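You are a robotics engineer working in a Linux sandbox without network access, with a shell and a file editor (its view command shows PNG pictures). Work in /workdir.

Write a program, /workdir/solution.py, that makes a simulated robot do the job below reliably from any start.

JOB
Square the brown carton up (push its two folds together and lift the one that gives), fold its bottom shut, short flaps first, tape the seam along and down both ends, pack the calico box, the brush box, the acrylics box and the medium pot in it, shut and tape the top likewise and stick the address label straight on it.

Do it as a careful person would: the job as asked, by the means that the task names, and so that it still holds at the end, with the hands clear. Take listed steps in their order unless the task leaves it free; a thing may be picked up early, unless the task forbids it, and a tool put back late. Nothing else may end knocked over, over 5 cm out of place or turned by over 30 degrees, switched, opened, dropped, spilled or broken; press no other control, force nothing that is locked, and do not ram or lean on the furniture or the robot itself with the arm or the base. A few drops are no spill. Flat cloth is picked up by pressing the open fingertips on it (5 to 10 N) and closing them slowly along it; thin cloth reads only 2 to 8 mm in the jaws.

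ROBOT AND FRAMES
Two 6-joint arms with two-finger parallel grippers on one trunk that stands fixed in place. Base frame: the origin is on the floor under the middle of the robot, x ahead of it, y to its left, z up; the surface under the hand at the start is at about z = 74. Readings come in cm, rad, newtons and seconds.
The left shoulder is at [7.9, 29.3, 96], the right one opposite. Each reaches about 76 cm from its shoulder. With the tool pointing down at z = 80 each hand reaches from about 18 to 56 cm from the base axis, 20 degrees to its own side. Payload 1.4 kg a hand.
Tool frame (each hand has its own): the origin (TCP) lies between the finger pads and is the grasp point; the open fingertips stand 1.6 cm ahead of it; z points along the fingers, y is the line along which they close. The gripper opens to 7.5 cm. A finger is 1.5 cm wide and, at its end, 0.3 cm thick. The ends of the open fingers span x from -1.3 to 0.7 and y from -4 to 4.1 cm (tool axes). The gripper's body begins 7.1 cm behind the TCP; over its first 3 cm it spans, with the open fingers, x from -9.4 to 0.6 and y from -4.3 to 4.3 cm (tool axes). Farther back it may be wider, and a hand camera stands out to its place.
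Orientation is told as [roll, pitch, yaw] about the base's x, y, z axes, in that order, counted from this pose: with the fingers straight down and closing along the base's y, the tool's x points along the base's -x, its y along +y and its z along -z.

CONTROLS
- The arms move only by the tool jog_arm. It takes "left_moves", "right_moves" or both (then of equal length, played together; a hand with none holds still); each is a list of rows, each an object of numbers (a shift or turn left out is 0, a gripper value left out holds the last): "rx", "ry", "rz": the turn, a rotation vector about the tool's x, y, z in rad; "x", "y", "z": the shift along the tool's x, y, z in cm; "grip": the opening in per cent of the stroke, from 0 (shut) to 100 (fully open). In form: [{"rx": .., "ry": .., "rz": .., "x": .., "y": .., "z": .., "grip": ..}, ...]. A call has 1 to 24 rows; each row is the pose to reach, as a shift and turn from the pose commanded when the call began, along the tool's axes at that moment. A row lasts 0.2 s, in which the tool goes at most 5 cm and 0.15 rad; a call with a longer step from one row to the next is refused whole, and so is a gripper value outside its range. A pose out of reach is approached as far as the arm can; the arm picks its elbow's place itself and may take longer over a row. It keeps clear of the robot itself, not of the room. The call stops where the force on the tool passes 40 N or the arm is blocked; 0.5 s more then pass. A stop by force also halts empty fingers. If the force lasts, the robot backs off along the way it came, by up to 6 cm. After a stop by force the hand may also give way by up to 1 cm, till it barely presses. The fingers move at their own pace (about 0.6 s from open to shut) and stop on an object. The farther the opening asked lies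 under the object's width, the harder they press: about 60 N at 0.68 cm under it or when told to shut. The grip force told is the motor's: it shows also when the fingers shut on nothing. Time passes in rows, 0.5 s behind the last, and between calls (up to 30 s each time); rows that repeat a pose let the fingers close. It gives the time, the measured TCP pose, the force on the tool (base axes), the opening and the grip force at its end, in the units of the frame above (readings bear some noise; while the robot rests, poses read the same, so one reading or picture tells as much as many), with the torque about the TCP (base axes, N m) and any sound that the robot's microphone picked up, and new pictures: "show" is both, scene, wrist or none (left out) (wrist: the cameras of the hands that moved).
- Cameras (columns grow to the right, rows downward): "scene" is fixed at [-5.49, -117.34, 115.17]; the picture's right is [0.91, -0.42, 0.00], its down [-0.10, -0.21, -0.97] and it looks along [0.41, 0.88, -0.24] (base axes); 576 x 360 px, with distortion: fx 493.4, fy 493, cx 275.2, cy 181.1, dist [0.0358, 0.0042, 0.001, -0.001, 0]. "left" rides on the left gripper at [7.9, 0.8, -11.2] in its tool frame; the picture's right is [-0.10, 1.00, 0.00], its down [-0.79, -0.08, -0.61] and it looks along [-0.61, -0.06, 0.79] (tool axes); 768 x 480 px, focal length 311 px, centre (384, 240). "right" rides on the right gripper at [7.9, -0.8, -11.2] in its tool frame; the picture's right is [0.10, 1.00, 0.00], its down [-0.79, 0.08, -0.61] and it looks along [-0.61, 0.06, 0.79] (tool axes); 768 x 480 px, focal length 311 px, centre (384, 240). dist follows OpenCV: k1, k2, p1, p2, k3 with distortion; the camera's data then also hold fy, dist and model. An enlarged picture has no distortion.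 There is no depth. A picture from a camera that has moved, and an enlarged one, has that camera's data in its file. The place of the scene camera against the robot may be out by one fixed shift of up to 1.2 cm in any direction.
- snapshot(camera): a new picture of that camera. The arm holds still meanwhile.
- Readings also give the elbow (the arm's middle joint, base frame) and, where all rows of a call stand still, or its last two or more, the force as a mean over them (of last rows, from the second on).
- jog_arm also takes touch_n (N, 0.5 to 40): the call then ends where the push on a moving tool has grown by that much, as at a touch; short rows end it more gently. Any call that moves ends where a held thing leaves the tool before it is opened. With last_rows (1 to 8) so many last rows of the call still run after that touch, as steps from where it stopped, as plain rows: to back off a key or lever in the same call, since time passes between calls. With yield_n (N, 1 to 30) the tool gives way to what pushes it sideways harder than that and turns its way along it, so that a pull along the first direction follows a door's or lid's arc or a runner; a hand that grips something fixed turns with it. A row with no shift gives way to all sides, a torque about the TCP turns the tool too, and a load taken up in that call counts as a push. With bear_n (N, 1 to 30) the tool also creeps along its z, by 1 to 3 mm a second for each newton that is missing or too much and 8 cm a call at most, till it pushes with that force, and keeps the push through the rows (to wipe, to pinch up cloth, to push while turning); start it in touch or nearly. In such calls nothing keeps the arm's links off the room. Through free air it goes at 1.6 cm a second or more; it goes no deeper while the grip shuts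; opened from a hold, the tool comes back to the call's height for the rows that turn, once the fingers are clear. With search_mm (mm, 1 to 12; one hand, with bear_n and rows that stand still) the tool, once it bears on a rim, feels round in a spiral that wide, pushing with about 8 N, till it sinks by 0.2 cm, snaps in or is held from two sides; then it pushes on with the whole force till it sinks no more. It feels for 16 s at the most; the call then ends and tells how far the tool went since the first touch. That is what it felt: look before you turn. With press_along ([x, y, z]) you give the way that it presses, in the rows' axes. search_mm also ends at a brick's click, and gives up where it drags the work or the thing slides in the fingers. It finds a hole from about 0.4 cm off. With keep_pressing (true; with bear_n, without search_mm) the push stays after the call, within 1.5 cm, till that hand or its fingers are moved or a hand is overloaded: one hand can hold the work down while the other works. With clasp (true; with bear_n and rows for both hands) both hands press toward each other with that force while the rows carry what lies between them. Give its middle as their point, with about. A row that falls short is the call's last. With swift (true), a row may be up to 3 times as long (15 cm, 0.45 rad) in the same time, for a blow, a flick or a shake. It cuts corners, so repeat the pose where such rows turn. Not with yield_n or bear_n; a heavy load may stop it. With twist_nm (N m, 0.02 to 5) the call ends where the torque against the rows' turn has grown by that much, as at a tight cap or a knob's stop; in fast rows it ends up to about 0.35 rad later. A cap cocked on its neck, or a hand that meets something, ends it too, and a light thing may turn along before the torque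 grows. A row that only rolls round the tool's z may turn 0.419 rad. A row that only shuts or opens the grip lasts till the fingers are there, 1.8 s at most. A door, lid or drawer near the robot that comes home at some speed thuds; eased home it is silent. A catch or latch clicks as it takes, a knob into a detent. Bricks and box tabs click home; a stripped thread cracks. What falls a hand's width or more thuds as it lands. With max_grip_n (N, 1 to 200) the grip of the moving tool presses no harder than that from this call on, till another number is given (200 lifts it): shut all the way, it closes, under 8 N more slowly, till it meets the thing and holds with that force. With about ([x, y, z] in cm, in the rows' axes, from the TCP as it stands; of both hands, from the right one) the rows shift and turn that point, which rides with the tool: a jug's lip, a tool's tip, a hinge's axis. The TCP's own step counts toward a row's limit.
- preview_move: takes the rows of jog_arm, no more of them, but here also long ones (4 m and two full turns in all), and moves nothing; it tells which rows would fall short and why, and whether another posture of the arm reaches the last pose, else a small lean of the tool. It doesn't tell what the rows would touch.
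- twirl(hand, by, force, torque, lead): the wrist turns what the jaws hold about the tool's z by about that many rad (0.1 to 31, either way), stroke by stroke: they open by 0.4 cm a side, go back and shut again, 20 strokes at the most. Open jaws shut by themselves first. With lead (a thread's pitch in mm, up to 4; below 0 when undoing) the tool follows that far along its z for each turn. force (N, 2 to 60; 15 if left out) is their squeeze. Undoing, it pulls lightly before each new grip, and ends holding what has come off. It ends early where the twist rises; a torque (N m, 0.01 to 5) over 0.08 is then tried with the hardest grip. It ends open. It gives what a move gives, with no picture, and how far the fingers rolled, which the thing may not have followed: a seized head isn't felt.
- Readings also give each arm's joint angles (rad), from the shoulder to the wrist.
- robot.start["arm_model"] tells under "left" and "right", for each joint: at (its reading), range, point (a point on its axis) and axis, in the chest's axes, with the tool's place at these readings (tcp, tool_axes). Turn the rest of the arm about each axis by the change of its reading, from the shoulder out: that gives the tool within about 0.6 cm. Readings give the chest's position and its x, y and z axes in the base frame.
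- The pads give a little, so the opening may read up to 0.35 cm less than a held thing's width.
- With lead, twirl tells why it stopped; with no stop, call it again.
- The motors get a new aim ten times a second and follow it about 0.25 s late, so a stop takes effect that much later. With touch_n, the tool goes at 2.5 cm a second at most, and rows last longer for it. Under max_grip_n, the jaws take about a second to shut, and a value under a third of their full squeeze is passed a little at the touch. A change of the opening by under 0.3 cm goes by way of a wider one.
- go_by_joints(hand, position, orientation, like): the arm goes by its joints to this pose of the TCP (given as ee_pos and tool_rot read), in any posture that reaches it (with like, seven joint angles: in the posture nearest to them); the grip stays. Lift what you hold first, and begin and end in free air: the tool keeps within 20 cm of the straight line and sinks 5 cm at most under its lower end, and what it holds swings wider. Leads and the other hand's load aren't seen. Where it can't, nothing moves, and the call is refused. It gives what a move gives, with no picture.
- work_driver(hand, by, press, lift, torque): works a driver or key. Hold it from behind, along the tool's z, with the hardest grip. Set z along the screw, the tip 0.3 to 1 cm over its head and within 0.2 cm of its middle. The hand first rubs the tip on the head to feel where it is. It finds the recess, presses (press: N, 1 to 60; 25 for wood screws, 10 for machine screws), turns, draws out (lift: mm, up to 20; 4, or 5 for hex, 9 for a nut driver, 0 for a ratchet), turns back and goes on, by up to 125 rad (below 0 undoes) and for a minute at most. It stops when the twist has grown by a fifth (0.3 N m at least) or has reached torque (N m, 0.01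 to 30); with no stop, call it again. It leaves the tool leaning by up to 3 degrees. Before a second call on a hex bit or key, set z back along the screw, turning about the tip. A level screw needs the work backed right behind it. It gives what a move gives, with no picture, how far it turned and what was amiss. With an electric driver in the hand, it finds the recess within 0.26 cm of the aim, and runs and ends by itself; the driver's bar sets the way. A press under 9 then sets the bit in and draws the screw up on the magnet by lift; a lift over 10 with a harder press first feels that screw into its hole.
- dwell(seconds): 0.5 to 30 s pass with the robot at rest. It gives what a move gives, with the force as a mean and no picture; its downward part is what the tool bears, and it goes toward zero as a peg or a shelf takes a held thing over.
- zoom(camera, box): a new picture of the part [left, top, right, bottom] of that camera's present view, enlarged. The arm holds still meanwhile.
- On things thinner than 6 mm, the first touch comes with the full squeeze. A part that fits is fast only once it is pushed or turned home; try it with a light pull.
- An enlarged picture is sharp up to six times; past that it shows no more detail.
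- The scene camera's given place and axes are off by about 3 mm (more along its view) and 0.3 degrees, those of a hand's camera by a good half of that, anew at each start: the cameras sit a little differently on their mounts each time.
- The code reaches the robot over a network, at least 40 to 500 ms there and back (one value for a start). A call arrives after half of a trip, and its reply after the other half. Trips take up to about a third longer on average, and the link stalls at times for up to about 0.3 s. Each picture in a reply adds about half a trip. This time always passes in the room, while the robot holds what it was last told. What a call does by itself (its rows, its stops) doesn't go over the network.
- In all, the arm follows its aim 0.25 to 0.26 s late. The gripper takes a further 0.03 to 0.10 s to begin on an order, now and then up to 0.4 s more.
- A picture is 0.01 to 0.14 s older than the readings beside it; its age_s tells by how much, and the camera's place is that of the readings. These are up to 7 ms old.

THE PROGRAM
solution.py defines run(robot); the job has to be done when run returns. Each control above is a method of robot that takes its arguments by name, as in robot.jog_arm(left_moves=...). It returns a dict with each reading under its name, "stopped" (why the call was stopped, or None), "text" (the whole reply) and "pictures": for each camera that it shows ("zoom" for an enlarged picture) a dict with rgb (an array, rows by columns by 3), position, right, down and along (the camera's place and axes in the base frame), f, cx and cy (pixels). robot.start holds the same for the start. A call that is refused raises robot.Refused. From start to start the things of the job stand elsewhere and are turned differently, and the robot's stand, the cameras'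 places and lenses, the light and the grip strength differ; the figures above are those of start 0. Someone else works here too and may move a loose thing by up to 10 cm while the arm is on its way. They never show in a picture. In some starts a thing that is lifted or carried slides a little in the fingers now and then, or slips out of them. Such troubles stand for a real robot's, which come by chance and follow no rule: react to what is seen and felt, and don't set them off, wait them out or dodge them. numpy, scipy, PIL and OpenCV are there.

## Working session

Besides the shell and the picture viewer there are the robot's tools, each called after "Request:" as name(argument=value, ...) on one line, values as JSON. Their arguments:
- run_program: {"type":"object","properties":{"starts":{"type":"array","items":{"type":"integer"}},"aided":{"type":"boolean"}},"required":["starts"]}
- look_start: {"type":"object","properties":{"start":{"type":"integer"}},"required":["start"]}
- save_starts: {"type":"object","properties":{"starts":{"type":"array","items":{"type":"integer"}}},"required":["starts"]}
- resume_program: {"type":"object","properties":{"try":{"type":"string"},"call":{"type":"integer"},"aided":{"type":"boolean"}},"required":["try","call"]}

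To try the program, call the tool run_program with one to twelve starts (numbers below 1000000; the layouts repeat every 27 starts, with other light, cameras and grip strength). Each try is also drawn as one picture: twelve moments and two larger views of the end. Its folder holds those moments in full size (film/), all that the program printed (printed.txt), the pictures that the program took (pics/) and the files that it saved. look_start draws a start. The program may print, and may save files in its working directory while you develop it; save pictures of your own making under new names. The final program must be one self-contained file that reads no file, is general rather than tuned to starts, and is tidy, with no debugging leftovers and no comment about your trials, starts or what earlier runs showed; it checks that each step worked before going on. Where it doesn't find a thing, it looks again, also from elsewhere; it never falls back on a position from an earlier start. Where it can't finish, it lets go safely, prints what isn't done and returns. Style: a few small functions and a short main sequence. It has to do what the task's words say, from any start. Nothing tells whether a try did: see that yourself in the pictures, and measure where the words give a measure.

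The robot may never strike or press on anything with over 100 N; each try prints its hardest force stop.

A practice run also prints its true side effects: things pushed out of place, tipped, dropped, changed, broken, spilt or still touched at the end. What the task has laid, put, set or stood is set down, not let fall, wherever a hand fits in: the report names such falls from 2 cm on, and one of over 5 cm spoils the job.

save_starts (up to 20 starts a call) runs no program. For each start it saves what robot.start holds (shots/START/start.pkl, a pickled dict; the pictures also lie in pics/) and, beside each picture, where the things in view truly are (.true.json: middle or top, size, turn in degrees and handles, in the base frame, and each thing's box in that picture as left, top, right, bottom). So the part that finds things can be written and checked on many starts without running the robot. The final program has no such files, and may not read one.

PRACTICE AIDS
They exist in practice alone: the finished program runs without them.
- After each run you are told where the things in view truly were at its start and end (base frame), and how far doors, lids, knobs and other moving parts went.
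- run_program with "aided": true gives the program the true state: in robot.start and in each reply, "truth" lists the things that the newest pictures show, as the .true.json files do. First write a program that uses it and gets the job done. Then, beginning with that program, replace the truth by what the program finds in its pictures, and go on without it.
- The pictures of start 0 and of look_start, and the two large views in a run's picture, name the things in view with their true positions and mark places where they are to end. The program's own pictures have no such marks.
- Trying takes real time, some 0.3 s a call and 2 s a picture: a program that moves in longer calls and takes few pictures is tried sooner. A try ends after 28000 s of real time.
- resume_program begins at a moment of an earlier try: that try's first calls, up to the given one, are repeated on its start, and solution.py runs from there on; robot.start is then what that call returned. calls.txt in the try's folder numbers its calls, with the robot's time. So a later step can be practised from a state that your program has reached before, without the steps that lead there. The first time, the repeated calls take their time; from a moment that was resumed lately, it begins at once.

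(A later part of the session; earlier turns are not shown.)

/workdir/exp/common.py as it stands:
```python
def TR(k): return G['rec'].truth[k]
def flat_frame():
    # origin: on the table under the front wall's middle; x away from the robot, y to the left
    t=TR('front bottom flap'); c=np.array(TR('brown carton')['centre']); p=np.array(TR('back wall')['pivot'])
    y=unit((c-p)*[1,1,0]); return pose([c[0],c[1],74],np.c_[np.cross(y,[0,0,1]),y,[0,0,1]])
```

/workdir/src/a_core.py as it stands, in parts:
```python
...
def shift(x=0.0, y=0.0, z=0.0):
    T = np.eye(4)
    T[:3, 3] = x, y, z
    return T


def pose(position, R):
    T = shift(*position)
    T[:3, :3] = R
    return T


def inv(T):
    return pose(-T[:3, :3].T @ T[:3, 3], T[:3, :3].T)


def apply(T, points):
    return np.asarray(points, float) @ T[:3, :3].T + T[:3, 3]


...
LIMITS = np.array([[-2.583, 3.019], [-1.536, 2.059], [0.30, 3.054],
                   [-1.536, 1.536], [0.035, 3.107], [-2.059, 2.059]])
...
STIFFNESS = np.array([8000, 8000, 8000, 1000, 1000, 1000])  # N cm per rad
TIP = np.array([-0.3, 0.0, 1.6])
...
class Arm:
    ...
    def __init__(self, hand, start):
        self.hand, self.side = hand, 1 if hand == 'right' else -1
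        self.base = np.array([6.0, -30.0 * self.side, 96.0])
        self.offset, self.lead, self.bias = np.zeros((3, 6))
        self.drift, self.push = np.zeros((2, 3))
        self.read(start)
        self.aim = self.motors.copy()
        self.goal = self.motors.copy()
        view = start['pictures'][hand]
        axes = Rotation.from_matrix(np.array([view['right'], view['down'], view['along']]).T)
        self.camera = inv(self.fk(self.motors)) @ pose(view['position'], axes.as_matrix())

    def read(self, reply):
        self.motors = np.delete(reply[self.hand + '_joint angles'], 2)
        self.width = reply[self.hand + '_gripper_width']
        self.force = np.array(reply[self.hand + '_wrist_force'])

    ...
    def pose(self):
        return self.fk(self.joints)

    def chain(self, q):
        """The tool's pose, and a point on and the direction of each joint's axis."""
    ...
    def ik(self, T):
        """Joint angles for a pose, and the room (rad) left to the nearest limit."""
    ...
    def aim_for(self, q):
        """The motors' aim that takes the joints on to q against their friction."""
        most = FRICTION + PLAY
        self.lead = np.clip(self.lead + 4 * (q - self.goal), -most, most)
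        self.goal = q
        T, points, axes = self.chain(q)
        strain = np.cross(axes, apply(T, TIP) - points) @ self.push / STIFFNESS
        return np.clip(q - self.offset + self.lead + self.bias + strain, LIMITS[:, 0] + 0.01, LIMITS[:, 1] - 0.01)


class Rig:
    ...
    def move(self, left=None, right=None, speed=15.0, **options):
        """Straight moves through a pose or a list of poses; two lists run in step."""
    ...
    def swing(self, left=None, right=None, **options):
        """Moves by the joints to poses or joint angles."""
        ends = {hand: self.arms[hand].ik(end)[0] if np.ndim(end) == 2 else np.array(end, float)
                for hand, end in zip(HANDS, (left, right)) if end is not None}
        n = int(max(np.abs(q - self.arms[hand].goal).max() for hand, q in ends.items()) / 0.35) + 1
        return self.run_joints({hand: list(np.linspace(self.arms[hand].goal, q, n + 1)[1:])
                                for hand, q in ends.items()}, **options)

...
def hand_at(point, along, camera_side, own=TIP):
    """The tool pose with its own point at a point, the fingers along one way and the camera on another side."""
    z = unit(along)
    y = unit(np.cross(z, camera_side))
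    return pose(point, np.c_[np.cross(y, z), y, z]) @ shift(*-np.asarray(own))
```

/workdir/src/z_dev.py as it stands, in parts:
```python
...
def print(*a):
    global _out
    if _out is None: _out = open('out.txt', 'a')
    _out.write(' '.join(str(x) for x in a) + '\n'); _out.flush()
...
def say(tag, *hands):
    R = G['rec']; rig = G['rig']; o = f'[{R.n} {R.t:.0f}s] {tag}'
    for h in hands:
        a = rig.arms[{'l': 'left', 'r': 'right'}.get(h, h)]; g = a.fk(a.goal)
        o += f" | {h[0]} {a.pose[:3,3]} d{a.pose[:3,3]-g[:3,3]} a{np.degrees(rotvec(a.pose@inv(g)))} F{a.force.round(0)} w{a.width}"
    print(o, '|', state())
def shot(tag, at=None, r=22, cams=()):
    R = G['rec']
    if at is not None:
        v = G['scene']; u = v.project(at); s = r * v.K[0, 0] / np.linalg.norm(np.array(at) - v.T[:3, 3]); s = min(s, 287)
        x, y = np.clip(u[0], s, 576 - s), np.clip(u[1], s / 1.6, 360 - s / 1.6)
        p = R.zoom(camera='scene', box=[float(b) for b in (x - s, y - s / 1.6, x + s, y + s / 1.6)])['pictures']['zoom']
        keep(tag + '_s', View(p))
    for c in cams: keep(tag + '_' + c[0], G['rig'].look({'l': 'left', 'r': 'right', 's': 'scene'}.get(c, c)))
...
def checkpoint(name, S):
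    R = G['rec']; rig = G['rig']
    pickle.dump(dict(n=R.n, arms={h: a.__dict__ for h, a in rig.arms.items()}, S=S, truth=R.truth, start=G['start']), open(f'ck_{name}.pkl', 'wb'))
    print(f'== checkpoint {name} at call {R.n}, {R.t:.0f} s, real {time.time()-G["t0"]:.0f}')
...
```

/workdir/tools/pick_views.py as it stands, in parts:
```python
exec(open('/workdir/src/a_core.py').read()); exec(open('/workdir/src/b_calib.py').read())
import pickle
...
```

```bash
cd /workdir && cat > exp/e8.py <<'E'
def experiment(rig,S):
    F=flat_frame(); S['F']=F; at=apply(F,[0,-5,8]); X,Y,Z=F[:3,:3].T
    L=lambda y,z,t=0.3: F@hand_at([-2,y,z],[0.25,-t,-1],[-1,0,0])
    ph=np.radians(55); al=[np.sin(ph),0.15,-np.cos(ph)]
    def W(x,z,cs=-1):
        T=F@hand_at([0,0,0],al,[0,cs,0]); s=-np.sign(T[2,1])
        return F@hand_at([x,-2.5,z],al,[0,cs,0],own=TIP+[0,s*4.05,0])
    print(rig.right.ik(W(-13,0.5)),rig.right.ik(W(-13,0.5,1)))
    rig.swing(L(10.6,8),W(-14,6),grips=dict(left=0,right=7.5),hold=3); say('above','l','r')
    rig.move(L(10.6,0.7),W(-14,0.2),speed=5); say('low','l','r')
    rig.left.push=-12*Z; rig.right.push=-4*Z
    rig.move(L(10.6,0.7),W(-14,0.),hold=2); say('touch','l','r'); shot('touch',cams='r')
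    dz=(rig.right.pose@inv(W(-14,0.))@F@shift(-14,-2.5,0))[2,3]-74; print(dz)
    rig.right.push=0*Z
    rig.move(right=[W(-14,dz+1),W(-13,dz+.6),W(-12,dz+.45)],speed=3); say('edge','l','r'); shot('edge',cams='r')
    rig.move(right=W(-10,dz+.4),speed=3); say('in','l','r'); shot('in',at,28,cams='r')
    rig.move(right=W(-7,dz+.4),speed=3); say('in2','l','r'); shot('in2',at,28,cams='r'); say('')
    checkpoint('in',S)
    rig.move(right=W(-15,dz+.6),speed=5); say('out','l','r'); shot('out',cams='r'); say('')
E
./mk exp/e8.py runs/008_start22/ck_cal.pkl; cat tools/dry.py
```

```text
03:45:14
(array([ 0.5,  0.6,  3. , -1.4,  1.6, -1.4]), np.float64(0.07619100696596748)) (array([ 0.1,  0.6,  2.9, -1.3,  1.3,  1.5]), np.float64(0.11389231084095464))
   [16] !! limit right [0.56, -0.01, 3.03, -0.94, 1.64, -1.47]
   [17] !! limit right [0.56, -0.01, 3.03, -0.94, 1.64, -1.47]
[17 0s] above | l [42.2 -2.3 83.4] d[-0.
   [18] !! limit right [0.56, 0.34, 3.04, -1.26, 1.64, -1.47]
[18 0s] low | l [42.2 -2.2 76.1] d[-0.1 
-1.9333904949078118
   [21] !! limit right [0.56, 0.71, 2.98, -1.53, 1.64, -1.47]
[21 0s] edge | l [38.4  1.5 71.6] d[-3.9
Traceback (most recent call last):
  File "/workdir/solution.py", line 520, in run
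    experiment(rig, S)
    ~~~~~~~~~~^^^^^^^^
  File "/workdir/solution.py", line 548, in experiment
    rig.move(right=W(-15,dz+.6),speed=5); say('out','l','r'); shot('out',cams='r'); say('')
    ~~~~~~~~^^^^^^^^^^^^^^^^^^^^^^^^^^^^
  File "/workdir/solution.py", line 226, in move
    raise Unfinished(f'the {hand} hand cannot reach {way[k][:3, 3].round()}')
sol.Unfinished: the right hand cannot reach [ 35. -19.  77.]

end 28 calls 0 s real 0 cpu 1

# dry run of solution.py with an ideal robot (reach check only): dry.py run_dir/ck.pkl
import sys,pickle,os,numpy as np,re
os.makedirs('/workdir/tmp/dry',exist_ok=True);os.chdir('/workdir/tmp/dry');open('out.txt','w').close()
g={'__name__':'sol'};exec(compile(open('/workdir/solution.py').read(),'/workdir/solution.py','exec'),g)
ck=pickle.load(open(g['RESUME'],'rb'))
class Fake:
    class Refused(Exception): pass
    def __init__(s):
        s.start=dict(ck['start']);s.start.pop('truth',None);s.a={h:g['Arm'](h,s.start) for h in g['HANDS']};s.q={h:ck['arms'][h]['aim'] for h in s.a};s.w={h:ck['arms'][h]['width'] for h in s.a}
    def jog_arm(s,**k):
        r=dict(s.start,text='',stopped=None)
        for h,a in s.a.items():
            T=a.fk(s.q[h]);worst=9
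            for m in k.get(h+'_moves',[]):
                s.q[h],room=a.ik(T@g['pose']([m['x'],m['y'],m['z']],g['matrix']([m['rx'],m['ry'],m['rz']])));s.w[h]=m.get('grip',s.w[h]/.075)*.075
                if room<worst: worst,qq=room,s.q[h]
            if worst<0.02: r['text']+=f'limit {h} {qq.round(2).tolist()}\n'
            A=g['G']['rig'].arms[h];r[h+'_joint angles']=list(np.insert(s.q[h]-A.lead*g['FRICTION']/(g['FRICTION']+g['PLAY'])-getattr(A,'sag',0),2,0));r[h+'_gripper_width']=s.w[h]
        return r
    def snapshot(s,camera): return dict(pictures=ck['start']['pictures'])
    def zoom(s,camera,box): return dict(pictures={'zoom':ck['start']['pictures']['scene']})
    def dwell(s,seconds): return s.jog_arm()
g['keep']=lambda *a:None
g['run'](Fake())
L=open('out.txt').read().split('\n')
for i,l in enumerate(L):
    if not l.startswith(('[','==')) or '!!' in L[i-1]: print(l[:200 if not l.startswith('[') else 40])
```

```bash
cd /workdir && python3 - <<'E'
s=open('src/a_core.py').read()
s=s.replace("""        T, points, axes = self.chain(q)
        strain = np.cross(axes, apply(T, TIP) - points) @ self.push / STIFFNESS
        return np.clip(q - self.offset + self.lead + self.bias + strain, LIMITS[:, 0] + 0.01, LIMITS[:, 1] - 0.01)
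""","""        aim = q - self.offset + self.lead + self.bias + self.strain(q)
        return np.clip(aim, LIMITS[:, 0] + 0.01, LIMITS[:, 1] - 0.01)

    def strain(self, q):
        \"\"\"How far the soft joints give under the push that the fingertips are to exert.\"\"\"
        T, points, axes = self.chain(q)
        return np.cross(axes, apply(T, self.tip) - points) @ self.push / STIFFNESS
""").replace("        self.read(start)\n","        self.tip = TIP\n        self.read(start)\n")
open('src/a_core.py','w').write(s)
s=open('tools/dry.py').read().replace("getattr(A,'sag',0)","A.strain(A.goal)")
open('tools/dry.py','w').write(s)
E
sed -i 's/radians(55)/radians(48)/; s/def W(x,z,cs=-1)/def W(x,z,cs=1)/' exp/e8.py; ./mk exp/e8.py runs/008_start22/ck_cal.pkl
```

```text
03:45:23
(array([ 0.1,  0.4,  2.9, -1. ,  1.3,  1.5]), np.float64(0.18852564105728442)) (array([ 0.1,  0.4,  2.9, -1. ,  1.3,  1.5]), np.float64(0.18852564105728442))
0.24949781340234267
end 29 calls 0 s real 0 cpu 1
```

Request:
resume_program(try="008_start22", call=15, aided=true)

```text
start 22: the program ran to its end; ended at 38 s after 14 calls; force stops 0; side effects: kit carton left is still touched; picture: runs/012_start22/film.png
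truly, at the start (base frame, cm): brown carton middle [47.9, -12.0, 74.2], turned -74.0 degrees; calico box middle [40.2, 4.0, 75.8], turned 16.0 degrees; brown carton inside top [43.8, -13.2, 81.8], turned -74.0 degrees; brush box middle [38.2, 10.7, 75.0], turned 16.0 degrees; acrylics box middle [27.9, 18.3, 75.7], turned -150.0 degrees; medium pot middle [46.8, 27.6, 75.9], turned 43.0 degrees; address label middle [56.1, 14.8, 81.5], turned -74.0 degrees; brown carton left bottom flap middle [39.0, -10.9, 74.8], turned to 0.0 degrees (shut 90.0, open 0.0); brown carton front bottom flap middle [39.6, -14.4, 74.2], turned to 0.0 degrees (shut 90.0, open 0.0); brown carton left wall middle [46.9, -8.7, 74.8], turned to 2.0 degrees (shut 90.0, open 0.0); brown carton back bottom flap middle [43.7, -28.8, 75.1], turned to 0.0 degrees (shut 90.0, open 0.0); label feeder middle [59.8, 15.8, 77.7], turned -74.0 degrees; brown carton left top flap middle [54.8, -6.4, 74.8], turned to 0.0 degrees (shut 90.0, open 0.0); brown carton right bottom flap middle [45.1, -32.1, 74.4], turned to -0.0 degrees (shut 90.0, open 0.0); brown carton back wall middle [52.0, -26.4, 75.1], turned to 178.0 degrees (shut 90.0, open 0.0); brown carton front top flap middle [56.2, -9.7, 74.2], turned to 0.0 degrees (shut 90.0, open 0.0)
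truly, at the end (base frame, cm): brown carton middle [50.3, -10.0, 74.2], turned -62.0 degrees; calico box middle [40.2, 4.0, 75.8], turned 16.0 degrees; brown carton inside top [46.5, -12.0, 81.8], turned -62.0 degrees; brush box middle [38.2, 10.7, 75.0], turned 16.0 degrees; acrylics box middle [27.9, 18.3, 75.7], turned -150.0 degrees; medium pot middle [46.8, 27.6, 75.9], turned 43.0 degrees; address label middle [56.1, 14.8, 81.5], turned -74.0 degrees; brown carton left wall middle [48.6, -6.9, 74.8], turned to 2.1 degrees (shut 90.0, open 0.0); brown carton left bottom flap middle [41.3, -10.7, 74.9], turned to -1.3 degrees (shut 90.0, open 0.0); brown carton front bottom flap middle [42.6, -14.0, 74.2], turned to 0.2 degrees (shut 90.0, open 0.0); brown carton left top flap middle [55.9, -3.1, 74.8], turned to 0.0 degrees (shut 90.0, open 0.0); brown carton front top flap middle [57.9, -6.0, 74.2], turned to 0.0 degrees (shut 90.0, open 0.0); brown carton back bottom flap middle [49.6, -27.3, 75.1], turned to 0.0 degrees (shut 90.0, open 0.0); brown carton right bottom flap middle [51.6, -30.3, 74.4], turned to 0.0 degrees (shut 90.0, open 0.0); brown carton back wall middle [57.2, -23.3, 75.1], turned to 178.0 degrees (shut 90.0, open 0.0); label feeder middle [59.8, 15.8, 77.7], turned -74.0 degrees
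truly, parts that move: brown carton left bottom flap turns from 90 (shut) to 0 (open) degrees: 0 at the start, -4.2 to 0 on the way, -1.3 at the end; brown carton front bottom flap turns from 90 (shut) to 0 (open) degrees: 0 at the start, 0 to 0.2 on the way, 0.2 at the end; brown carton left wall turns from 90 (shut) to 0 (open) degrees: 2 at the start, 2 to 2.3 on the way, 2.1 at the end; brown carton back bottom flap turns from 90 (shut) to 0 (open) degrees: 0 at the start, 0 to 0 on the way, 0 at the end; brown carton left top flap turns from 90 (shut) to 0 (open) degrees: 0 at the start, 0 to 0 on the way, 0 at the end; brown carton right bottom flap turns from 90 (shut) to 0 (open) degrees: -0 at the start, -0 to -0 on the way, 0 at the end; brown carton back wall turns from 90 (shut) to 0 (open) degrees: 178 at the start, 177.7 to 178 on the way, 178 at the end; brown carton front top flap turns from 90 (shut) to 0 (open) degrees: 0 at the start, 0 to 0 on the way, 0 at the end
```

```bash
cd /workdir && ./show 4 480
```

```text
03:46:02
## runs/012_start22
(array([ 0.1,  0.4,  2.9, -1. ,  1.3,  1.5]), np.float64(0.18852564105728442)) (array([ 0.1,  0.4,  2.9, -1. ,  1.3,  1.5]), np.float64(0.18852564105728442))
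[16 25s] above | l [41.9 -2.2 83. ] d[-0.4 -0.  -0.5] a[-0.1  0.9  0.1] F[-0.  0.  1.] w0.0 | r [ 36.4 -17.9  84.1] d[-0.1 -0.1 -0. ] a[-0.4  0.2 -0.5] F[ 1. -0. -1.] w7.49 | C[47.9, -12.0, 74.2] y-74 t0 W 2 178 2 B l0 r-0 f0 b0 T l0 r-0? f0 b0?
[17 27s] low | l [41.8 -2.3 76.6] d[-0.5 -0.2  0.5] a[-0.4  0.8  0.1] F[-1.  1.  4.] w0.0 | r [ 35.7 -18.1  77.6] d[-0.8 -0.3 -0.7] a[-0.6  2.  -1.1] F[-0. -0.  2.] w7.49 | C[48.0, -12.2, 74.2] y-74 t0 W 2 178 2 B l0 r-0 f0 b0 T l0 r-0? f0 b0?
[18 29s] touch | l [41.8 -2.6 76.4] d[-0.5 -0.4  0.3] a[-1.4  0.8  0.9] F[-0.  2. 20.] w0.0 | r [ 35.9 -18.   77.6] d[-0.7 -0.2 -0.5] a[ 0.3  1.8 -1.5] F[-3. -4. 11.] w7.46 | C[48.0, -12.2, 74.2] y-74 t0 W 2 178 2 B l0 r-0 f0 b0 T l0 r-0? f-0 b0?
-0.44065981195878123
[20 31s] edge | l [41.9 -2.5 76.4] d[-0.4 -0.3  0.3] a[-1.4  0.9  1.1] F[-1.  3. 18.] w0.0 | r [ 38.6 -17.5  78. ] d[ 0.1 -0.3 -0.1] a[-0.1  0.1 -0.6] F[-3. -3.  5.] w7.49 | C[48.0, -12.2, 74.2] y-74 t0 W 2 178 2 B l0 r-0 f0 b0 T l0 r-0? f-0 b0?
[22 33s] in | l [42.2 -2.1 76.4] d[-0.1 -0.   0.3] a[-1.4  0.9  1.6] F[-0.  5. 20.] w0.0 | r [ 39.9 -17.4  77.9] d[-0.5 -0.7 -0.1] a[-0.2  0.7 -0.9] F[-9. -9. 14.] w7.49 | C[48.8, -11.5, 74.2] y-70 t0 W 2 178 2 B l0 r-0 f0 b0 T l0 r-0? f-0 b0?
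[25 35s] in2 | l [42.4 -1.8 76.4] d[0.2 0.3 0.3] a[-1.   0.5  2.1] F[ 0.  4. 21.] w0.0 | r [ 43.1 -16.7  77.9] d[-0.2 -0.9 -0.1] a[-0.4  0.5 -1.2] F[-8. -7. 11.] w7.49 | C[50.3, -10.0, 74.2] y-62 t0 W 2 178 2 B l-4 r0 f0 b0 T l0 r-0? f0 b0?
[27 35s]  | C[50.3, -10.0, 74.2] y-62 t0 W 2 178 2 B l-4 r0 f0 b0 T l0 r-0? f0 b0?
== checkpoint in at call 27, 35 s, real 13
[28 38s] out | l [42.4 -1.8 76.5] d[0.1 0.3 0.3] a[-1.1  0.6  2. ] F[-1.  4. 18.] w0.0 | r [ 35.1 -18.   78.2] d[-0.5  0.  -0.1] a[ 0.1  0.4 -0.1] F[ 1.  1. -2.] w7.49 | C[50.3, -10.0, 74.2] y-62 t0 W 2 178 2? B l-1 r0 f0 b0 T l0 r-0? f0 b0?
[29 38s]  | C[50.3, -10.0, 74.2] y-62 t0 W 2 178 2? B l-1 r0 f0 b0 T l0 r-0? f0 b0?
end 29 calls 38 s real 16 cpu 1
```

View /workdir/tmp/a.png

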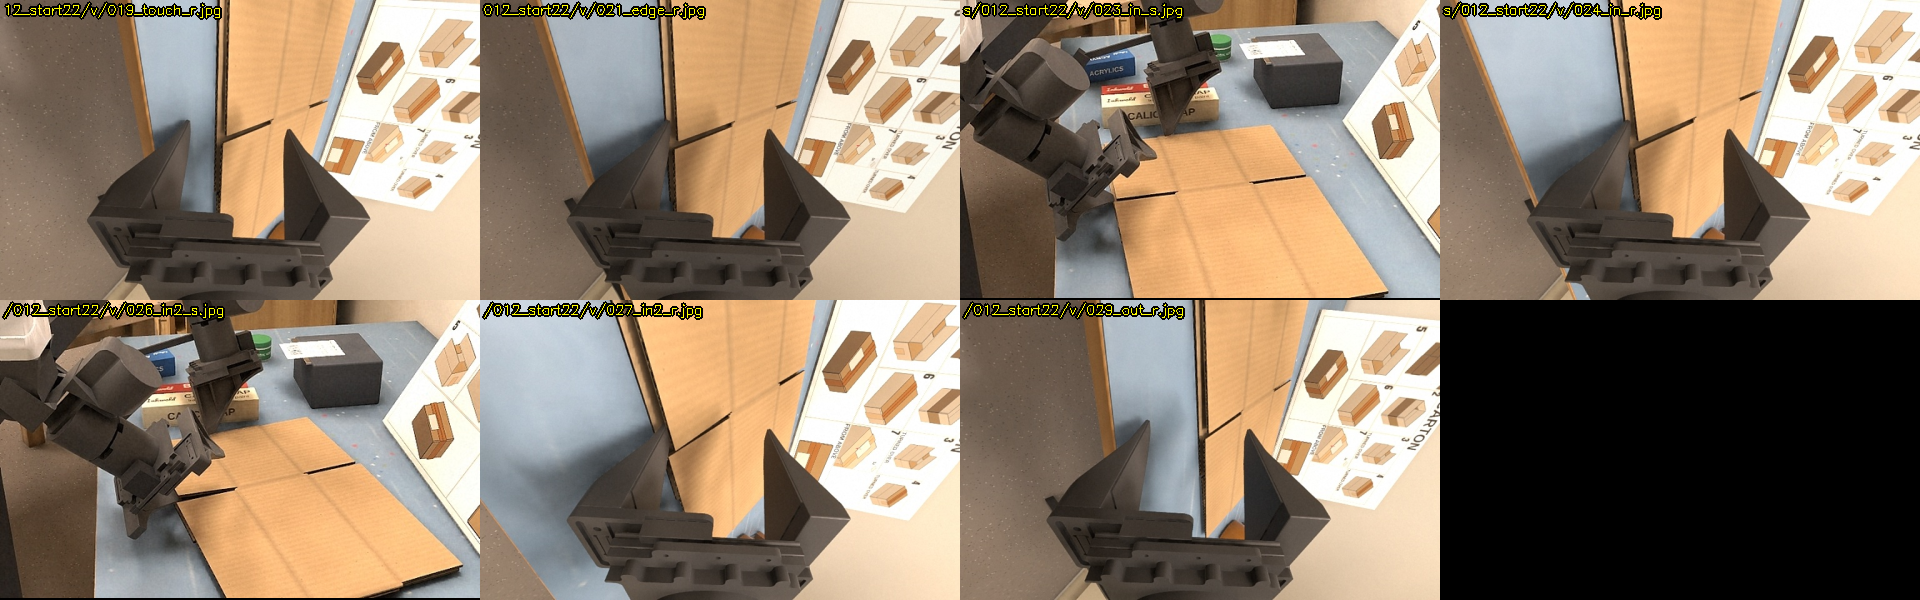

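```bash
cd /workdir && cat >> exp/common.py <<'E'
def tipF(arm,F,own=TIP): return apply(inv(F)@arm.pose,own).round(2).tolist()
E
cat > exp/e9.py <<'E'
def experiment(rig,S):
    F=flat_frame(); S['F']=F; at=apply(F,[0,-5,8]); X,Y,Z=F[:3,:3].T
    L=lambda x,z: F@hand_at([x,2,z],[0.12,-0.45,-1],[0,1,0])
    R=lambda y,z: F@hand_at([-2,y,z],[0.55,0.6,-0.65],[-1,0,0])
    rig.swing(L(-13.5,6),R(-29,7),grips=dict(left=0,right=0),hold=3); say('above','l','r')
    rig.move(L(-13.5,0),R(-28,0),speed=5,hold=2); say('low','l','r'); print(tipF(rig.left,F),tipF(rig.right,F))
    zl=tipF(rig.left,F)[2]; zr=tipF(rig.right,F)[2]
    rig.move([L(-13.5,zl+0.7),L(-11.6,zl+0.7)],speed=3); say('shave','l'); print(tipF(rig.left,F)); shot('shave',cams='l')
    rig.move(L(-11.6,zl+0.3),speed=2); rig.left.push=-8*Z
    rig.move(L(-11.6,zl+0.3)); say('pin','l'); print(tipF(rig.left,F)); shot('pin',cams='l')
    rig.move(right=R(-25,zr),speed=3); say('push','l','r'); shot('push',cams='r')
    checkpoint('pin',S)
    def arc(a,r):
        a=np.radians(a); return R(-11-r*np.cos(a)-0.5*np.sin(a),0.35+r*np.sin(a)-0.3*np.cos(a))
    rig.move(right=[arc(a,r) for a,r in((8,14),(15,13.5),(25,13))],speed=4); say('25','l','r'); shot('25',at,28,cams='lr')
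    checkpoint('25',S)
    if TR('back wall')['now']>170: return
    cur=25
    for top in(60,90,110):
        rig.move(right=[arc(a,12) for a in range(cur,top+1,5)],speed=8); say(f'{top}','l','r'); shot(f'{top}',at,28); say('')
        rig.move(right=[arc(a,12) for a in range(top,20,-5)],speed=8,hold=4); say(f'back','l','r')
    shot('end',at,28); say('')
E
./mk exp/e9.py runs/008_start22/ck_cal.pkl
```

```text
03:46:28
end 28 calls 0 s real 0 cpu 1
```

Request:
resume_program(try="008_start22", call=15, aided=true)

```text
start 22: the program ran to its end; ended at 38 s after 13 calls; force stops 0; side effects: none; picture: runs/013_start22/film.png
truly, at the start (base frame, cm): brown carton middle [47.9, -12.0, 74.2], turned -74.0 degrees; calico box middle [40.2, 4.0, 75.8], turned 16.0 degrees; brown carton inside top [43.8, -13.2, 81.8], turned -74.0 degrees; brush box middle [38.2, 10.7, 75.0], turned 16.0 degrees; acrylics box middle [27.9, 18.3, 75.7], turned -150.0 degrees; medium pot middle [46.8, 27.6, 75.9], turned 43.0 degrees; address label middle [56.1, 14.8, 81.5], turned -74.0 degrees; brown carton left bottom flap middle [39.0, -10.9, 74.8], turned to 0.0 degrees (shut 90.0, open 0.0); brown carton front bottom flap middle [39.6, -14.4, 74.2], turned to 0.0 degrees (shut 90.0, open 0.0); brown carton left wall middle [46.9, -8.7, 74.8], turned to 2.0 degrees (shut 90.0, open 0.0); brown carton back bottom flap middle [43.7, -28.8, 75.1], turned to 0.0 degrees (shut 90.0, open 0.0); label feeder middle [59.8, 15.8, 77.7], turned -74.0 degrees; brown carton left top flap middle [54.8, -6.4, 74.8], turned to 0.0 degrees (shut 90.0, open 0.0); brown carton right bottom flap middle [45.1, -32.1, 74.4], turned to -0.0 degrees (shut 90.0,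 open 0.0); brown carton back wall middle [52.0, -26.4, 75.1], turned to 178.0 degrees (shut 90.0, open 0.0); brown carton front top flap middle [56.2, -9.7, 74.2], turned to 0.0 degrees (shut 90.0, open 0.0)
truly, at the end (base frame, cm): calico box middle [40.2, 4.0, 75.8], turned 16.0 degrees; brown carton inside top [45.0, -9.2, 81.9], turned -80.0 degrees; brush box middle [38.2, 10.7, 75.0], turned 16.0 degrees; medium pot middle [46.8, 27.6, 75.9], turned 43.0 degrees; address label middle [56.1, 14.8, 81.5], turned -74.0 degrees; brown carton front bottom flap middle [40.7, -10.0, 74.2], turned to -0.2 degrees (shut 90.0, open 0.0); brown carton left bottom flap middle [40.5, -6.5, 74.8], turned to 0.6 degrees (shut 90.0, open 0.0); brown carton right wall middle [52.3, -26.8, 74.4], turned to 2.0 degrees (shut 90.0, open 0.0); brown carton right bottom flap middle [44.2, -28.1, 74.5], turned to -0.1 degrees (shut 90.0, open 0.0); brown carton back wall middle [51.7, -23.3, 75.1], turned to 178.0 degrees (shut 90.0, open 0.0); brown carton back bottom flap middle [43.2, -24.7, 75.1], turned to 0.1 degrees (shut 90.0, open 0.0); brown carton left wall middle [48.6, -5.0, 74.8], turned to 2.0 degrees (shut 90.0, open 0.0); brown carton right top flap middle [60.5, -25.3, 74.5], turned to 0.3 degrees (shut 90.0, open 0.0); brown carton back top flap middle [60.3, -21.8, 75.1], turned to 0.1 degrees (shut 90.0, open 0.0); red tape gun middle [61.5, -48.8, 76.9], turned 26.0 degrees; brown carton front top flap middle [57.7, -7.0, 74.2], turned to 0.4 degrees (shut 90.0, open 0.0)
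truly, parts that move: brown carton left bottom flap turns from 90 (shut) to 0 (open) degrees: 0 at the start, 0 to 0.6 on the way, 0.6 at the end; brown carton front bottom flap turns from 90 (shut) to 0 (open) degrees: 0 at the start, -0.2 to 0 on the way, -0.2 at the end; brown carton left wall turns from 90 (shut) to 0 (open) degrees: 2 at the start, 2 to 2 on the way, 2 at the end; brown carton back bottom flap turns from 90 (shut) to 0 (open) degrees: 0 at the start, 0 to 0.1 on the way, 0.1 at the end; brown carton left top flap turns from 90 (shut) to 0 (open) degrees: 0 at the start, 0 to 0 on the way, 0 at the end; brown carton right bottom flap turns from 90 (shut) to 0 (open) degrees: -0 at the start, -0.1 to -0 on the way, -0.1 at the end; brown carton back wall turns from 90 (shut) to 0 (open) degrees: 178 at the start, 178 to 178 on the way, 178 at the end; brown carton front top flap turns from 90 (shut) to 0 (open) degrees: 0 at the start, 0 to 0.4 on the way, 0.4 at the end
```

```bash
cd /workdir && ./show 4 480
```

```text
03:46:58
## runs/013_start22
[16 24s] above | l [ 33.  -13.2  80.8] d[-1.  -0.3 -0.6] a[ 0.3  0.8 -0.4] F[-0. -0.  1.] w0.0 | r [ 53.3 -42.1  81.9] d[ 0.1 -0.6 -0. ] a[-0.7 -0.7 -0.2] F[-4.  3. -0.] w0.0 | C[47.9, -12.0, 74.2] y-74 t0 W 2 178 2 B l0 r-0 f0 b0 T l0? r-0 f0? b0?
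[17 27s] low | l [ 32.9 -13.2  76.1] d[-1.  -0.2  0.8] a[ 0.2  0.9 -0.2] F[-2.  2.  8.] w0.0 | r [ 52.7 -40.5  75.2] d[-0.2  0.1  0.3] a[ 0.4  0.8 -0.5] F[-1. -2.  3.] w0.0 | C[47.9, -12.0, 74.2] y-74 t0 W 2 178 2 B l0 r-0 f0 b0 T l0? r-0 f0? b0?
[-14.59, 2.06, 0.8] [-2.14, -27.9, 0.29]
[18 29s] shave | l [ 35.7 -12.3  76.9] d[-0.1  0.1  0.1] a[ 0.2  0.4 -0.1] F[-2.  3.  0.] w0.0 | C[48.5, -12.1, 74.2] y-75 t0 W 2 178 2 B l0 r-0 f0 b0 T l0? r-0 f0? b0?
[-11.65, 2.15, 1.56]
[21 32s] pin | l [ 36.  -12.5  76.4] d[ 0.2 -0.1  0. ] a[-0.4  0.1 -0.8] F[-2.  1.  9.] w0.0 | C[48.5, -12.1, 74.2] y-75 t0? W 2 178 2 B l0 r-0 f-0 b0 T l0? r-0 f0? b0
[-11.48, 1.86, 1.12]
[23 34s] push | l [ 36.  -12.5  76.3] d[ 0.2 -0.  -0.1] a[-0.3  0.2 -0.7] F[-2.  2. 10.] w0.0 | r [ 52.5 -39.1  75.2] d[ 0.5 -1.4 -0. ] a[-1.  -2.4 -1.3] F[ 1. -6.  0.] w0.0 | C[48.5, -12.1, 74.2] y-75 t0? W 2 178 2 B l0 r-0 f-0 b0 T l0? r-0 f0? b0
== checkpoint pin at call 24, 34 s, real 10
[25 37s] 25 | l [ 35.8 -12.4  76.1] d[-0.   0.  -0.4] a[-0.1  0.7 -0.9] F[-2.  2. 11.] w0.0 | r [ 51.8 -35.7  79.9] d[ 0.3  0.  -0.6] a[-1.2 -1.   0.4] F[ 2. -1. -0.] w0.0 | C[48.5, -12.1, 74.2] y-75 t0? W 2 178 2 B l1 r-0 f-0 b0 T l0? r0 f0? b0
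== checkpoint 25 at call 28, 37 s, real 14
end 28 calls 37 s real 14 cpu 1
```

View /workdir/tmp/a.png

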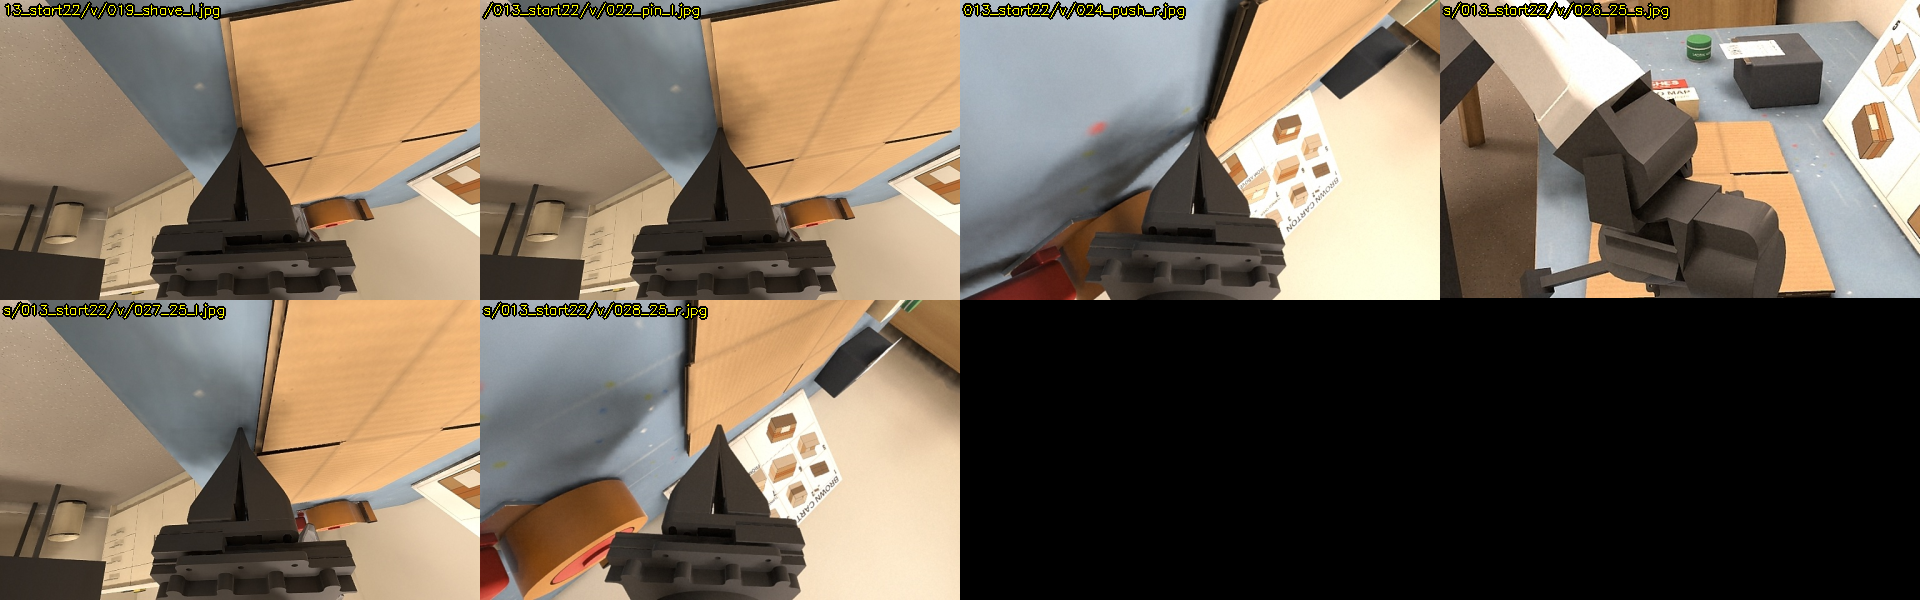

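```bash
cd /workdir && cat > exp/e9.py <<'E'
def experiment(rig,S):
    F=flat_frame(); S['F']=F; at=apply(F,[0,-5,8]); X,Y,Z=F[:3,:3].T
    L=lambda x,z: F@hand_at([x,2,z],[0.05,-0.45,-1],[0,1,0])
    al=[0.4,0.72,-0.57]; cs=[-1,0,0]; T=F@hand_at([0,0,0],al,cs); own=TIP+[0,-np.sign(T[2,1])*3.9,0]
    R=lambda y,z: F@hand_at([-2,y,z],al,cs,own)
    rig.swing(L(-13.5,6),R(-29,7),grips=dict(left=0,right=7.5),hold=3); say('above','l','r')
    rig.move(L(-13.5,0),R(-27.5,0),speed=5,hold=2); say('low','l','r'); print(tipF(rig.left,F),tipF(rig.right,F,own))
    zl=tipF(rig.left,F)[2]; zr=tipF(rig.right,F,own)[2]
    rig.move([L(-13.5,zl+0.7),L(-11.6,zl+0.7)],speed=3); say('shave','l'); print(tipF(rig.left,F))
    rig.move(L(-11.6,zl+0.3),speed=2); rig.left.push=-12*Z
    rig.move(L(-11.6,zl+0.3)); say('pin','l'); print(tipF(rig.left,F)); shot('pin',cams='l')
    checkpoint('pin',S)
    rig.move(right=R(-25.3,zr),speed=3); say('push','l','r'); shot('push',cams='r'); print(tipF(rig.right,F,own))
    def arc(a,r):
        a=np.radians(a); return R(-11-r*np.cos(a)-0.2*np.sin(a),0.35+r*np.sin(a)-0.3*np.cos(a))
    rig.move(right=[arc(a,r) for a,r in((8,14),(15,13.8),(25,13.6))],speed=3); say('25','l','r'); shot('25',at,28,cams='lr')
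    checkpoint('25',S)
    if TR('back wall')['now']>170: return
    cur=25
    for top in(60,90,110):
        rig.move(right=[arc(a,13) for a in range(cur,top+1,5)],speed=8); say(f'{top}','l','r'); shot(f'{top}',at,28); say('')
        rig.move(right=[arc(a,13) for a in range(top,20,-5)],speed=8,hold=4); say(f'back','l','r')
    shot('end',at,28); say('')
E
./mk exp/e9.py runs/008_start22/ck_cal.pkl
```

```text
03:47:15
   [16] !! limit right [-0.46, 1.34, 0.43, 1.53, 0.64, -0.72]
[16 0s] above | l [ 33.9 -13.   81.3] d[
   [17] !! limit right [-0.47, 1.36, 0.41, 1.53, 0.6, -0.74]
[17 0s] low | l [ 33.9 -13.   75.3] d[-0
end 27 calls 0 s real 0 cpu 1
```

Request:
resume_program(try="008_start22", call=15, aided=true)

```text
start 22: the program ran to its end; ended at 37 s after 12 calls; force stops 0; side effects: kit carton front bottom is still touched; kit carton left bottom is still touched; picture: runs/014_start22/film.png
truly, at the start (base frame, cm): brown carton middle [47.9, -12.0, 74.2], turned -74.0 degrees; calico box middle [40.2, 4.0, 75.8], turned 16.0 degrees; brown carton inside top [43.8, -13.2, 81.8], turned -74.0 degrees; brush box middle [38.2, 10.7, 75.0], turned 16.0 degrees; acrylics box middle [27.9, 18.3, 75.7], turned -150.0 degrees; medium pot middle [46.8, 27.6, 75.9], turned 43.0 degrees; address label middle [56.1, 14.8, 81.5], turned -74.0 degrees; brown carton left bottom flap middle [39.0, -10.9, 74.8], turned to 0.0 degrees (shut 90.0, open 0.0); brown carton front bottom flap middle [39.6, -14.4, 74.2], turned to 0.0 degrees (shut 90.0, open 0.0); brown carton left wall middle [46.9, -8.7, 74.8], turned to 2.0 degrees (shut 90.0, open 0.0); brown carton back bottom flap middle [43.7, -28.8, 75.1], turned to 0.0 degrees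 (shut 90.0, open 0.0); label feeder middle [59.8, 15.8, 77.7], turned -74.0 degrees; brown carton left top flap middle [54.8, -6.4, 74.8], turned to 0.0 degrees (shut 90.0, open 0.0); brown carton right bottom flap middle [45.1, -32.1, 74.4], turned to -0.0 degrees (shut 90.0, open 0.0); brown carton back wall middle [52.0, -26.4, 75.1], turned to 178.0 degrees (shut 90.0, open 0.0); brown carton front top flap middle [56.2, -9.7, 74.2], turned to 0.0 degrees (shut 90.0, open 0.0)
truly, at the end (base frame, cm): calico box middle [40.2, 4.0, 75.8], turned 16.0 degrees; brown carton inside top [44.6, -13.2, 81.9], turned -76.0 degrees; medium pot middle [46.8, 27.6, 75.9], turned 43.0 degrees; address label middle [56.1, 14.8, 81.5], turned -74.0 degrees; brown carton left bottom flap middle [39.8, -10.8, 74.8], turned to 0.4 degrees (shut 90.0, open 0.0); brown carton front bottom flap middle [40.3, -14.3, 74.2], turned to -0.1 degrees (shut 90.0, open 0.0); brown carton right wall middle [53.3, -30.1, 74.4], turned to 2.0 degrees (shut 90.0, open 0.0); brown carton right bottom flap middle [45.3, -32.1, 74.4], turned to -0.0 degrees (shut 90.0, open 0.0); brown carton back wall middle [52.4, -26.7, 75.1], turned to 178.0 degrees (shut 90.0, open 0.0); brown carton back bottom flap middle [44.0, -28.8, 75.1], turned to 0.0 degrees (shut 90.0, open 0.0); brown carton left wall middle [47.8, -8.8, 74.8], turned to 2.0 degrees (shut 90.0, open 0.0); brown carton right top flap middle [61.3, -28.0, 74.4], turned to -0.0 degrees (shut 90.0, open 0.0); brown carton back top flap middle [60.8, -24.5, 75.1], turned to 0.0 degrees (shut 90.0, open 0.0); red tape gun middle [62.4, -48.9, 76.9], turned 25.0 degrees; brown carton left top flap middle [55.8, -6.7, 74.8], turned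 to 0.0 degrees (shut 90.0, open 0.0); brown carton front top flap middle [57.0, -10.0, 74.2], turned to 0.0 degrees (shut 90.0, open 0.0)
truly, parts that move: brown carton left bottom flap turns from 90 (shut) to 0 (open) degrees: 0 at the start, 0 to 0.4 on the way, 0.4 at the end; brown carton front bottom flap turns from 90 (shut) to 0 (open) degrees: 0 at the start, -0.1 to 0 on the way, -0.1 at the end; brown carton left wall turns from 90 (shut) to 0 (open) degrees: 2 at the start, 2 to 2 on the way, 2 at the end; brown carton back bottom flap turns from 90 (shut) to 0 (open) degrees: 0 at the start, 0 to 0 on the way, 0 at the end; brown carton left top flap turns from 90 (shut) to 0 (open) degrees: 0 at the start, 0 to 0 on the way, 0 at the end; brown carton right bottom flap turns from 90 (shut) to 0 (open) degrees: -0 at the start, -0 to -0 on the way, -0 at the end; brown carton back wall turns from 90 (shut) to 0 (open) degrees: 178 at the start, 178 to 178 on the way, 178 at the end; brown carton front top flap turns from 90 (shut) to 0 (open) degrees: 0 at the start, 0 to 0 on the way, 0 at the end
```

```bash
cd /workdir && ./show 4 480
```

```text
03:47:52
## runs/014_start22
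[16 25s] above | l [ 33.  -13.   80.8] d[-1.  -0.1 -0.6] a[ 0.5  1.  -0.3] F[-1.  0.  1.] w0.0 | r [ 57.4 -41.8  82.2] d[ 5.6 -2.9 -2.6] a[ -7.  -17.6  -0.8] F[0. 1. 2.] w7.46 | C[47.9, -12.0, 74.2] y-74 t0 W 2 178 2 B l0 r-0 f0 b0 T l0? r-0 f0? b0?
[17 27s] low | l [ 33.1 -13.1  76.1] d[-1.  -0.1  0.8] a[ 0.4  1.1 -0.1] F[-1.  2.  9.] w0.0 | r [ 53.4 -38.   79.2] d[ 1.1 -0.1  1.4] a[ 2.1 -4.1 -1. ] F[-2. -2.  8.] w7.42 | C[47.9, -12.0, 74.2] y-74 t0 W 2 178 2 B l0 r-0 f0 b0 T l0? r-0 f0? b0?
[-14.5, 2.14, 0.74] [-0.7, -27.86, 1.41]
[18 29s] shave | l [ 35.9 -12.2  76.8] d[0.  0.2 0. ] a[-0.   0.5 -0.2] F[-2.  2.  0.] w0.0 | C[48.5, -12.1, 74.2] y-75 t0 W 2 178 2 B l0 r-0 f0 b0 T l0? r-0 f0? b0?
[-11.5, 2.22, 1.47]
[20 32s] pin | l [ 36.  -12.5  76.4] d[ 0.1 -0.1 -0. ] a[-0.4 -0.1 -1.2] F[-2.  2. 14.] w0.0 | C[48.7, -12.2, 74.2] y-76 t0 W 2 178 2 B l0 r-0 f-0 b0 T l0? r-0 f0? b0?
[-11.52, 1.86, 1.04]
== checkpoint pin at call 21, 32 s, real 7
[22 34s] push | l [ 36.  -12.5  76.4] d[ 0.1 -0.1 -0. ] a[-0.5  0.1 -1.3] F[-2.  2. 16.] w0.0 | r [ 52.7 -36.8  79.2] d[ 1.  -1.  -0.1] a[-0.6 -3.9 -0.7] F[ 3. -5.  1.] w7.49 | C[48.7, -12.2, 74.2] y-76 t0? W 2 178 2 B l0 r-0 f-0 b0 T l0? r-0 f0? b0
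[-1.13, -26.65, 1.4]
[24 37s] 25 | l [ 36.  -12.5  76.4] d[ 0.1 -0.1 -0. ] a[-0.5  0.1 -1.3] F[-2.  2. 15.] w0.0 | r [ 51.4 -34.   83.1] d[ 0.2  0.  -0.6] a[-0.1 -0.1 -0. ] F[ 3. -2. -1.] w7.49 | C[48.7, -12.2, 74.2] y-76 t0? W 2 178 2 B l0 r-0 f-0 b0 T l0? r-0 f0? b0
== checkpoint 25 at call 27, 37 s, real 14
end 27 calls 37 s real 14 cpu 1
```

View /workdir/tmp/a.png

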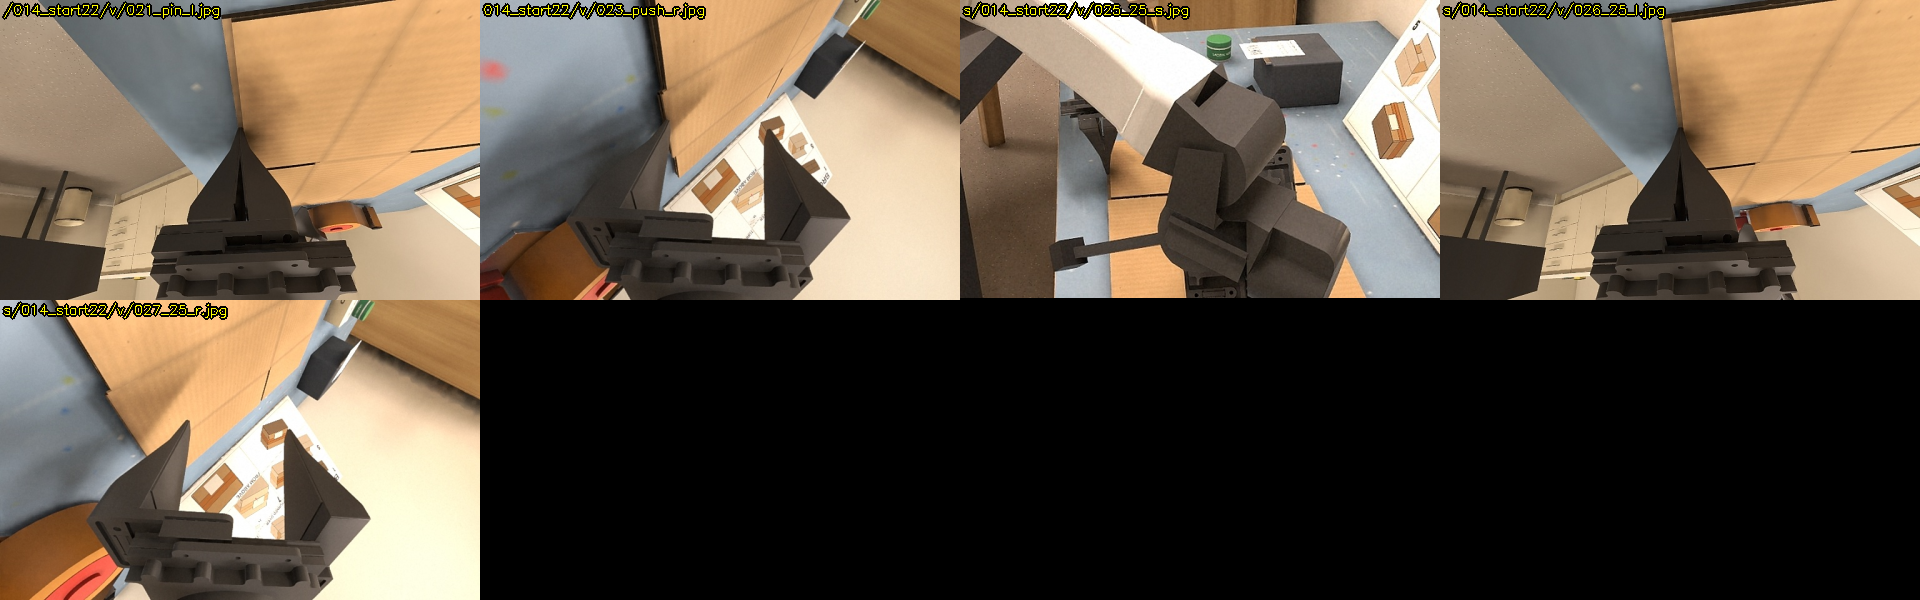

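```bash
cd /workdir && cat > exp/e10.py <<'E'
def experiment(rig,S):
    F=S['F']; at=apply(F,[0,-5,8]); X,Y,Z=F[:3,:3].T
    al=[0.5,0.55,-0.68]; cs=[-1,0,0]; T=F@hand_at([0,0,0],al,cs); own=TIP+[0,-np.sign(T[2,1])*1.3,0]
    R=lambda y,z: F@hand_at([-3,y,z],al,cs,own)
    rig.move(right=R(-27.8,3),grips=dict(right=2.3),hold=3)
    rig.move(right=R(-27.8,0),speed=5,hold=2); say('low','l','r'); print(tipF(rig.right,F,own))
    zr=tipF(rig.right,F,own)[2]
    rig.move(right=R(-25.5,zr),speed=3); say('push','l','r'); shot('push',cams='r'); print(tipF(rig.right,F,own))
    def arc(a,r):
        a=np.radians(a); return R(-11.2-r*np.cos(a)-0.2*np.sin(a),0.35+r*np.sin(a)-0.0*np.cos(a))
    rig.move(right=[arc(a,r) for a,r in((8,14),(15,13.8))],speed=3); say('15','l','r'); shot('15',cams='lr')
    rig.move(right=[arc(a,r) for a,r in((20,13.7),(25,13.6))],speed=3); say('25','l','r'); shot('25',cams='lr')
    checkpoint('25',S)
    if TR('back wall')['now']>170: return
    cur=25
    for top in(60,90,110):
        rig.move(right=[arc(a,13) for a in range(cur,top+1,5)],speed=8); say(f'{top}','l','r'); shot(f'{top}',cams='l'); say('')
        rig.move(right=[arc(a,13) for a in range(top,20,-5)],speed=8,hold=4); say(f'back','l','r')
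    shot('end',at,28); say('')
E
./mk exp/e10.py runs/014_start22/ck_pin.pkl
```

```text
03:48:06
end 31 calls 0 s real 0 cpu 0
```

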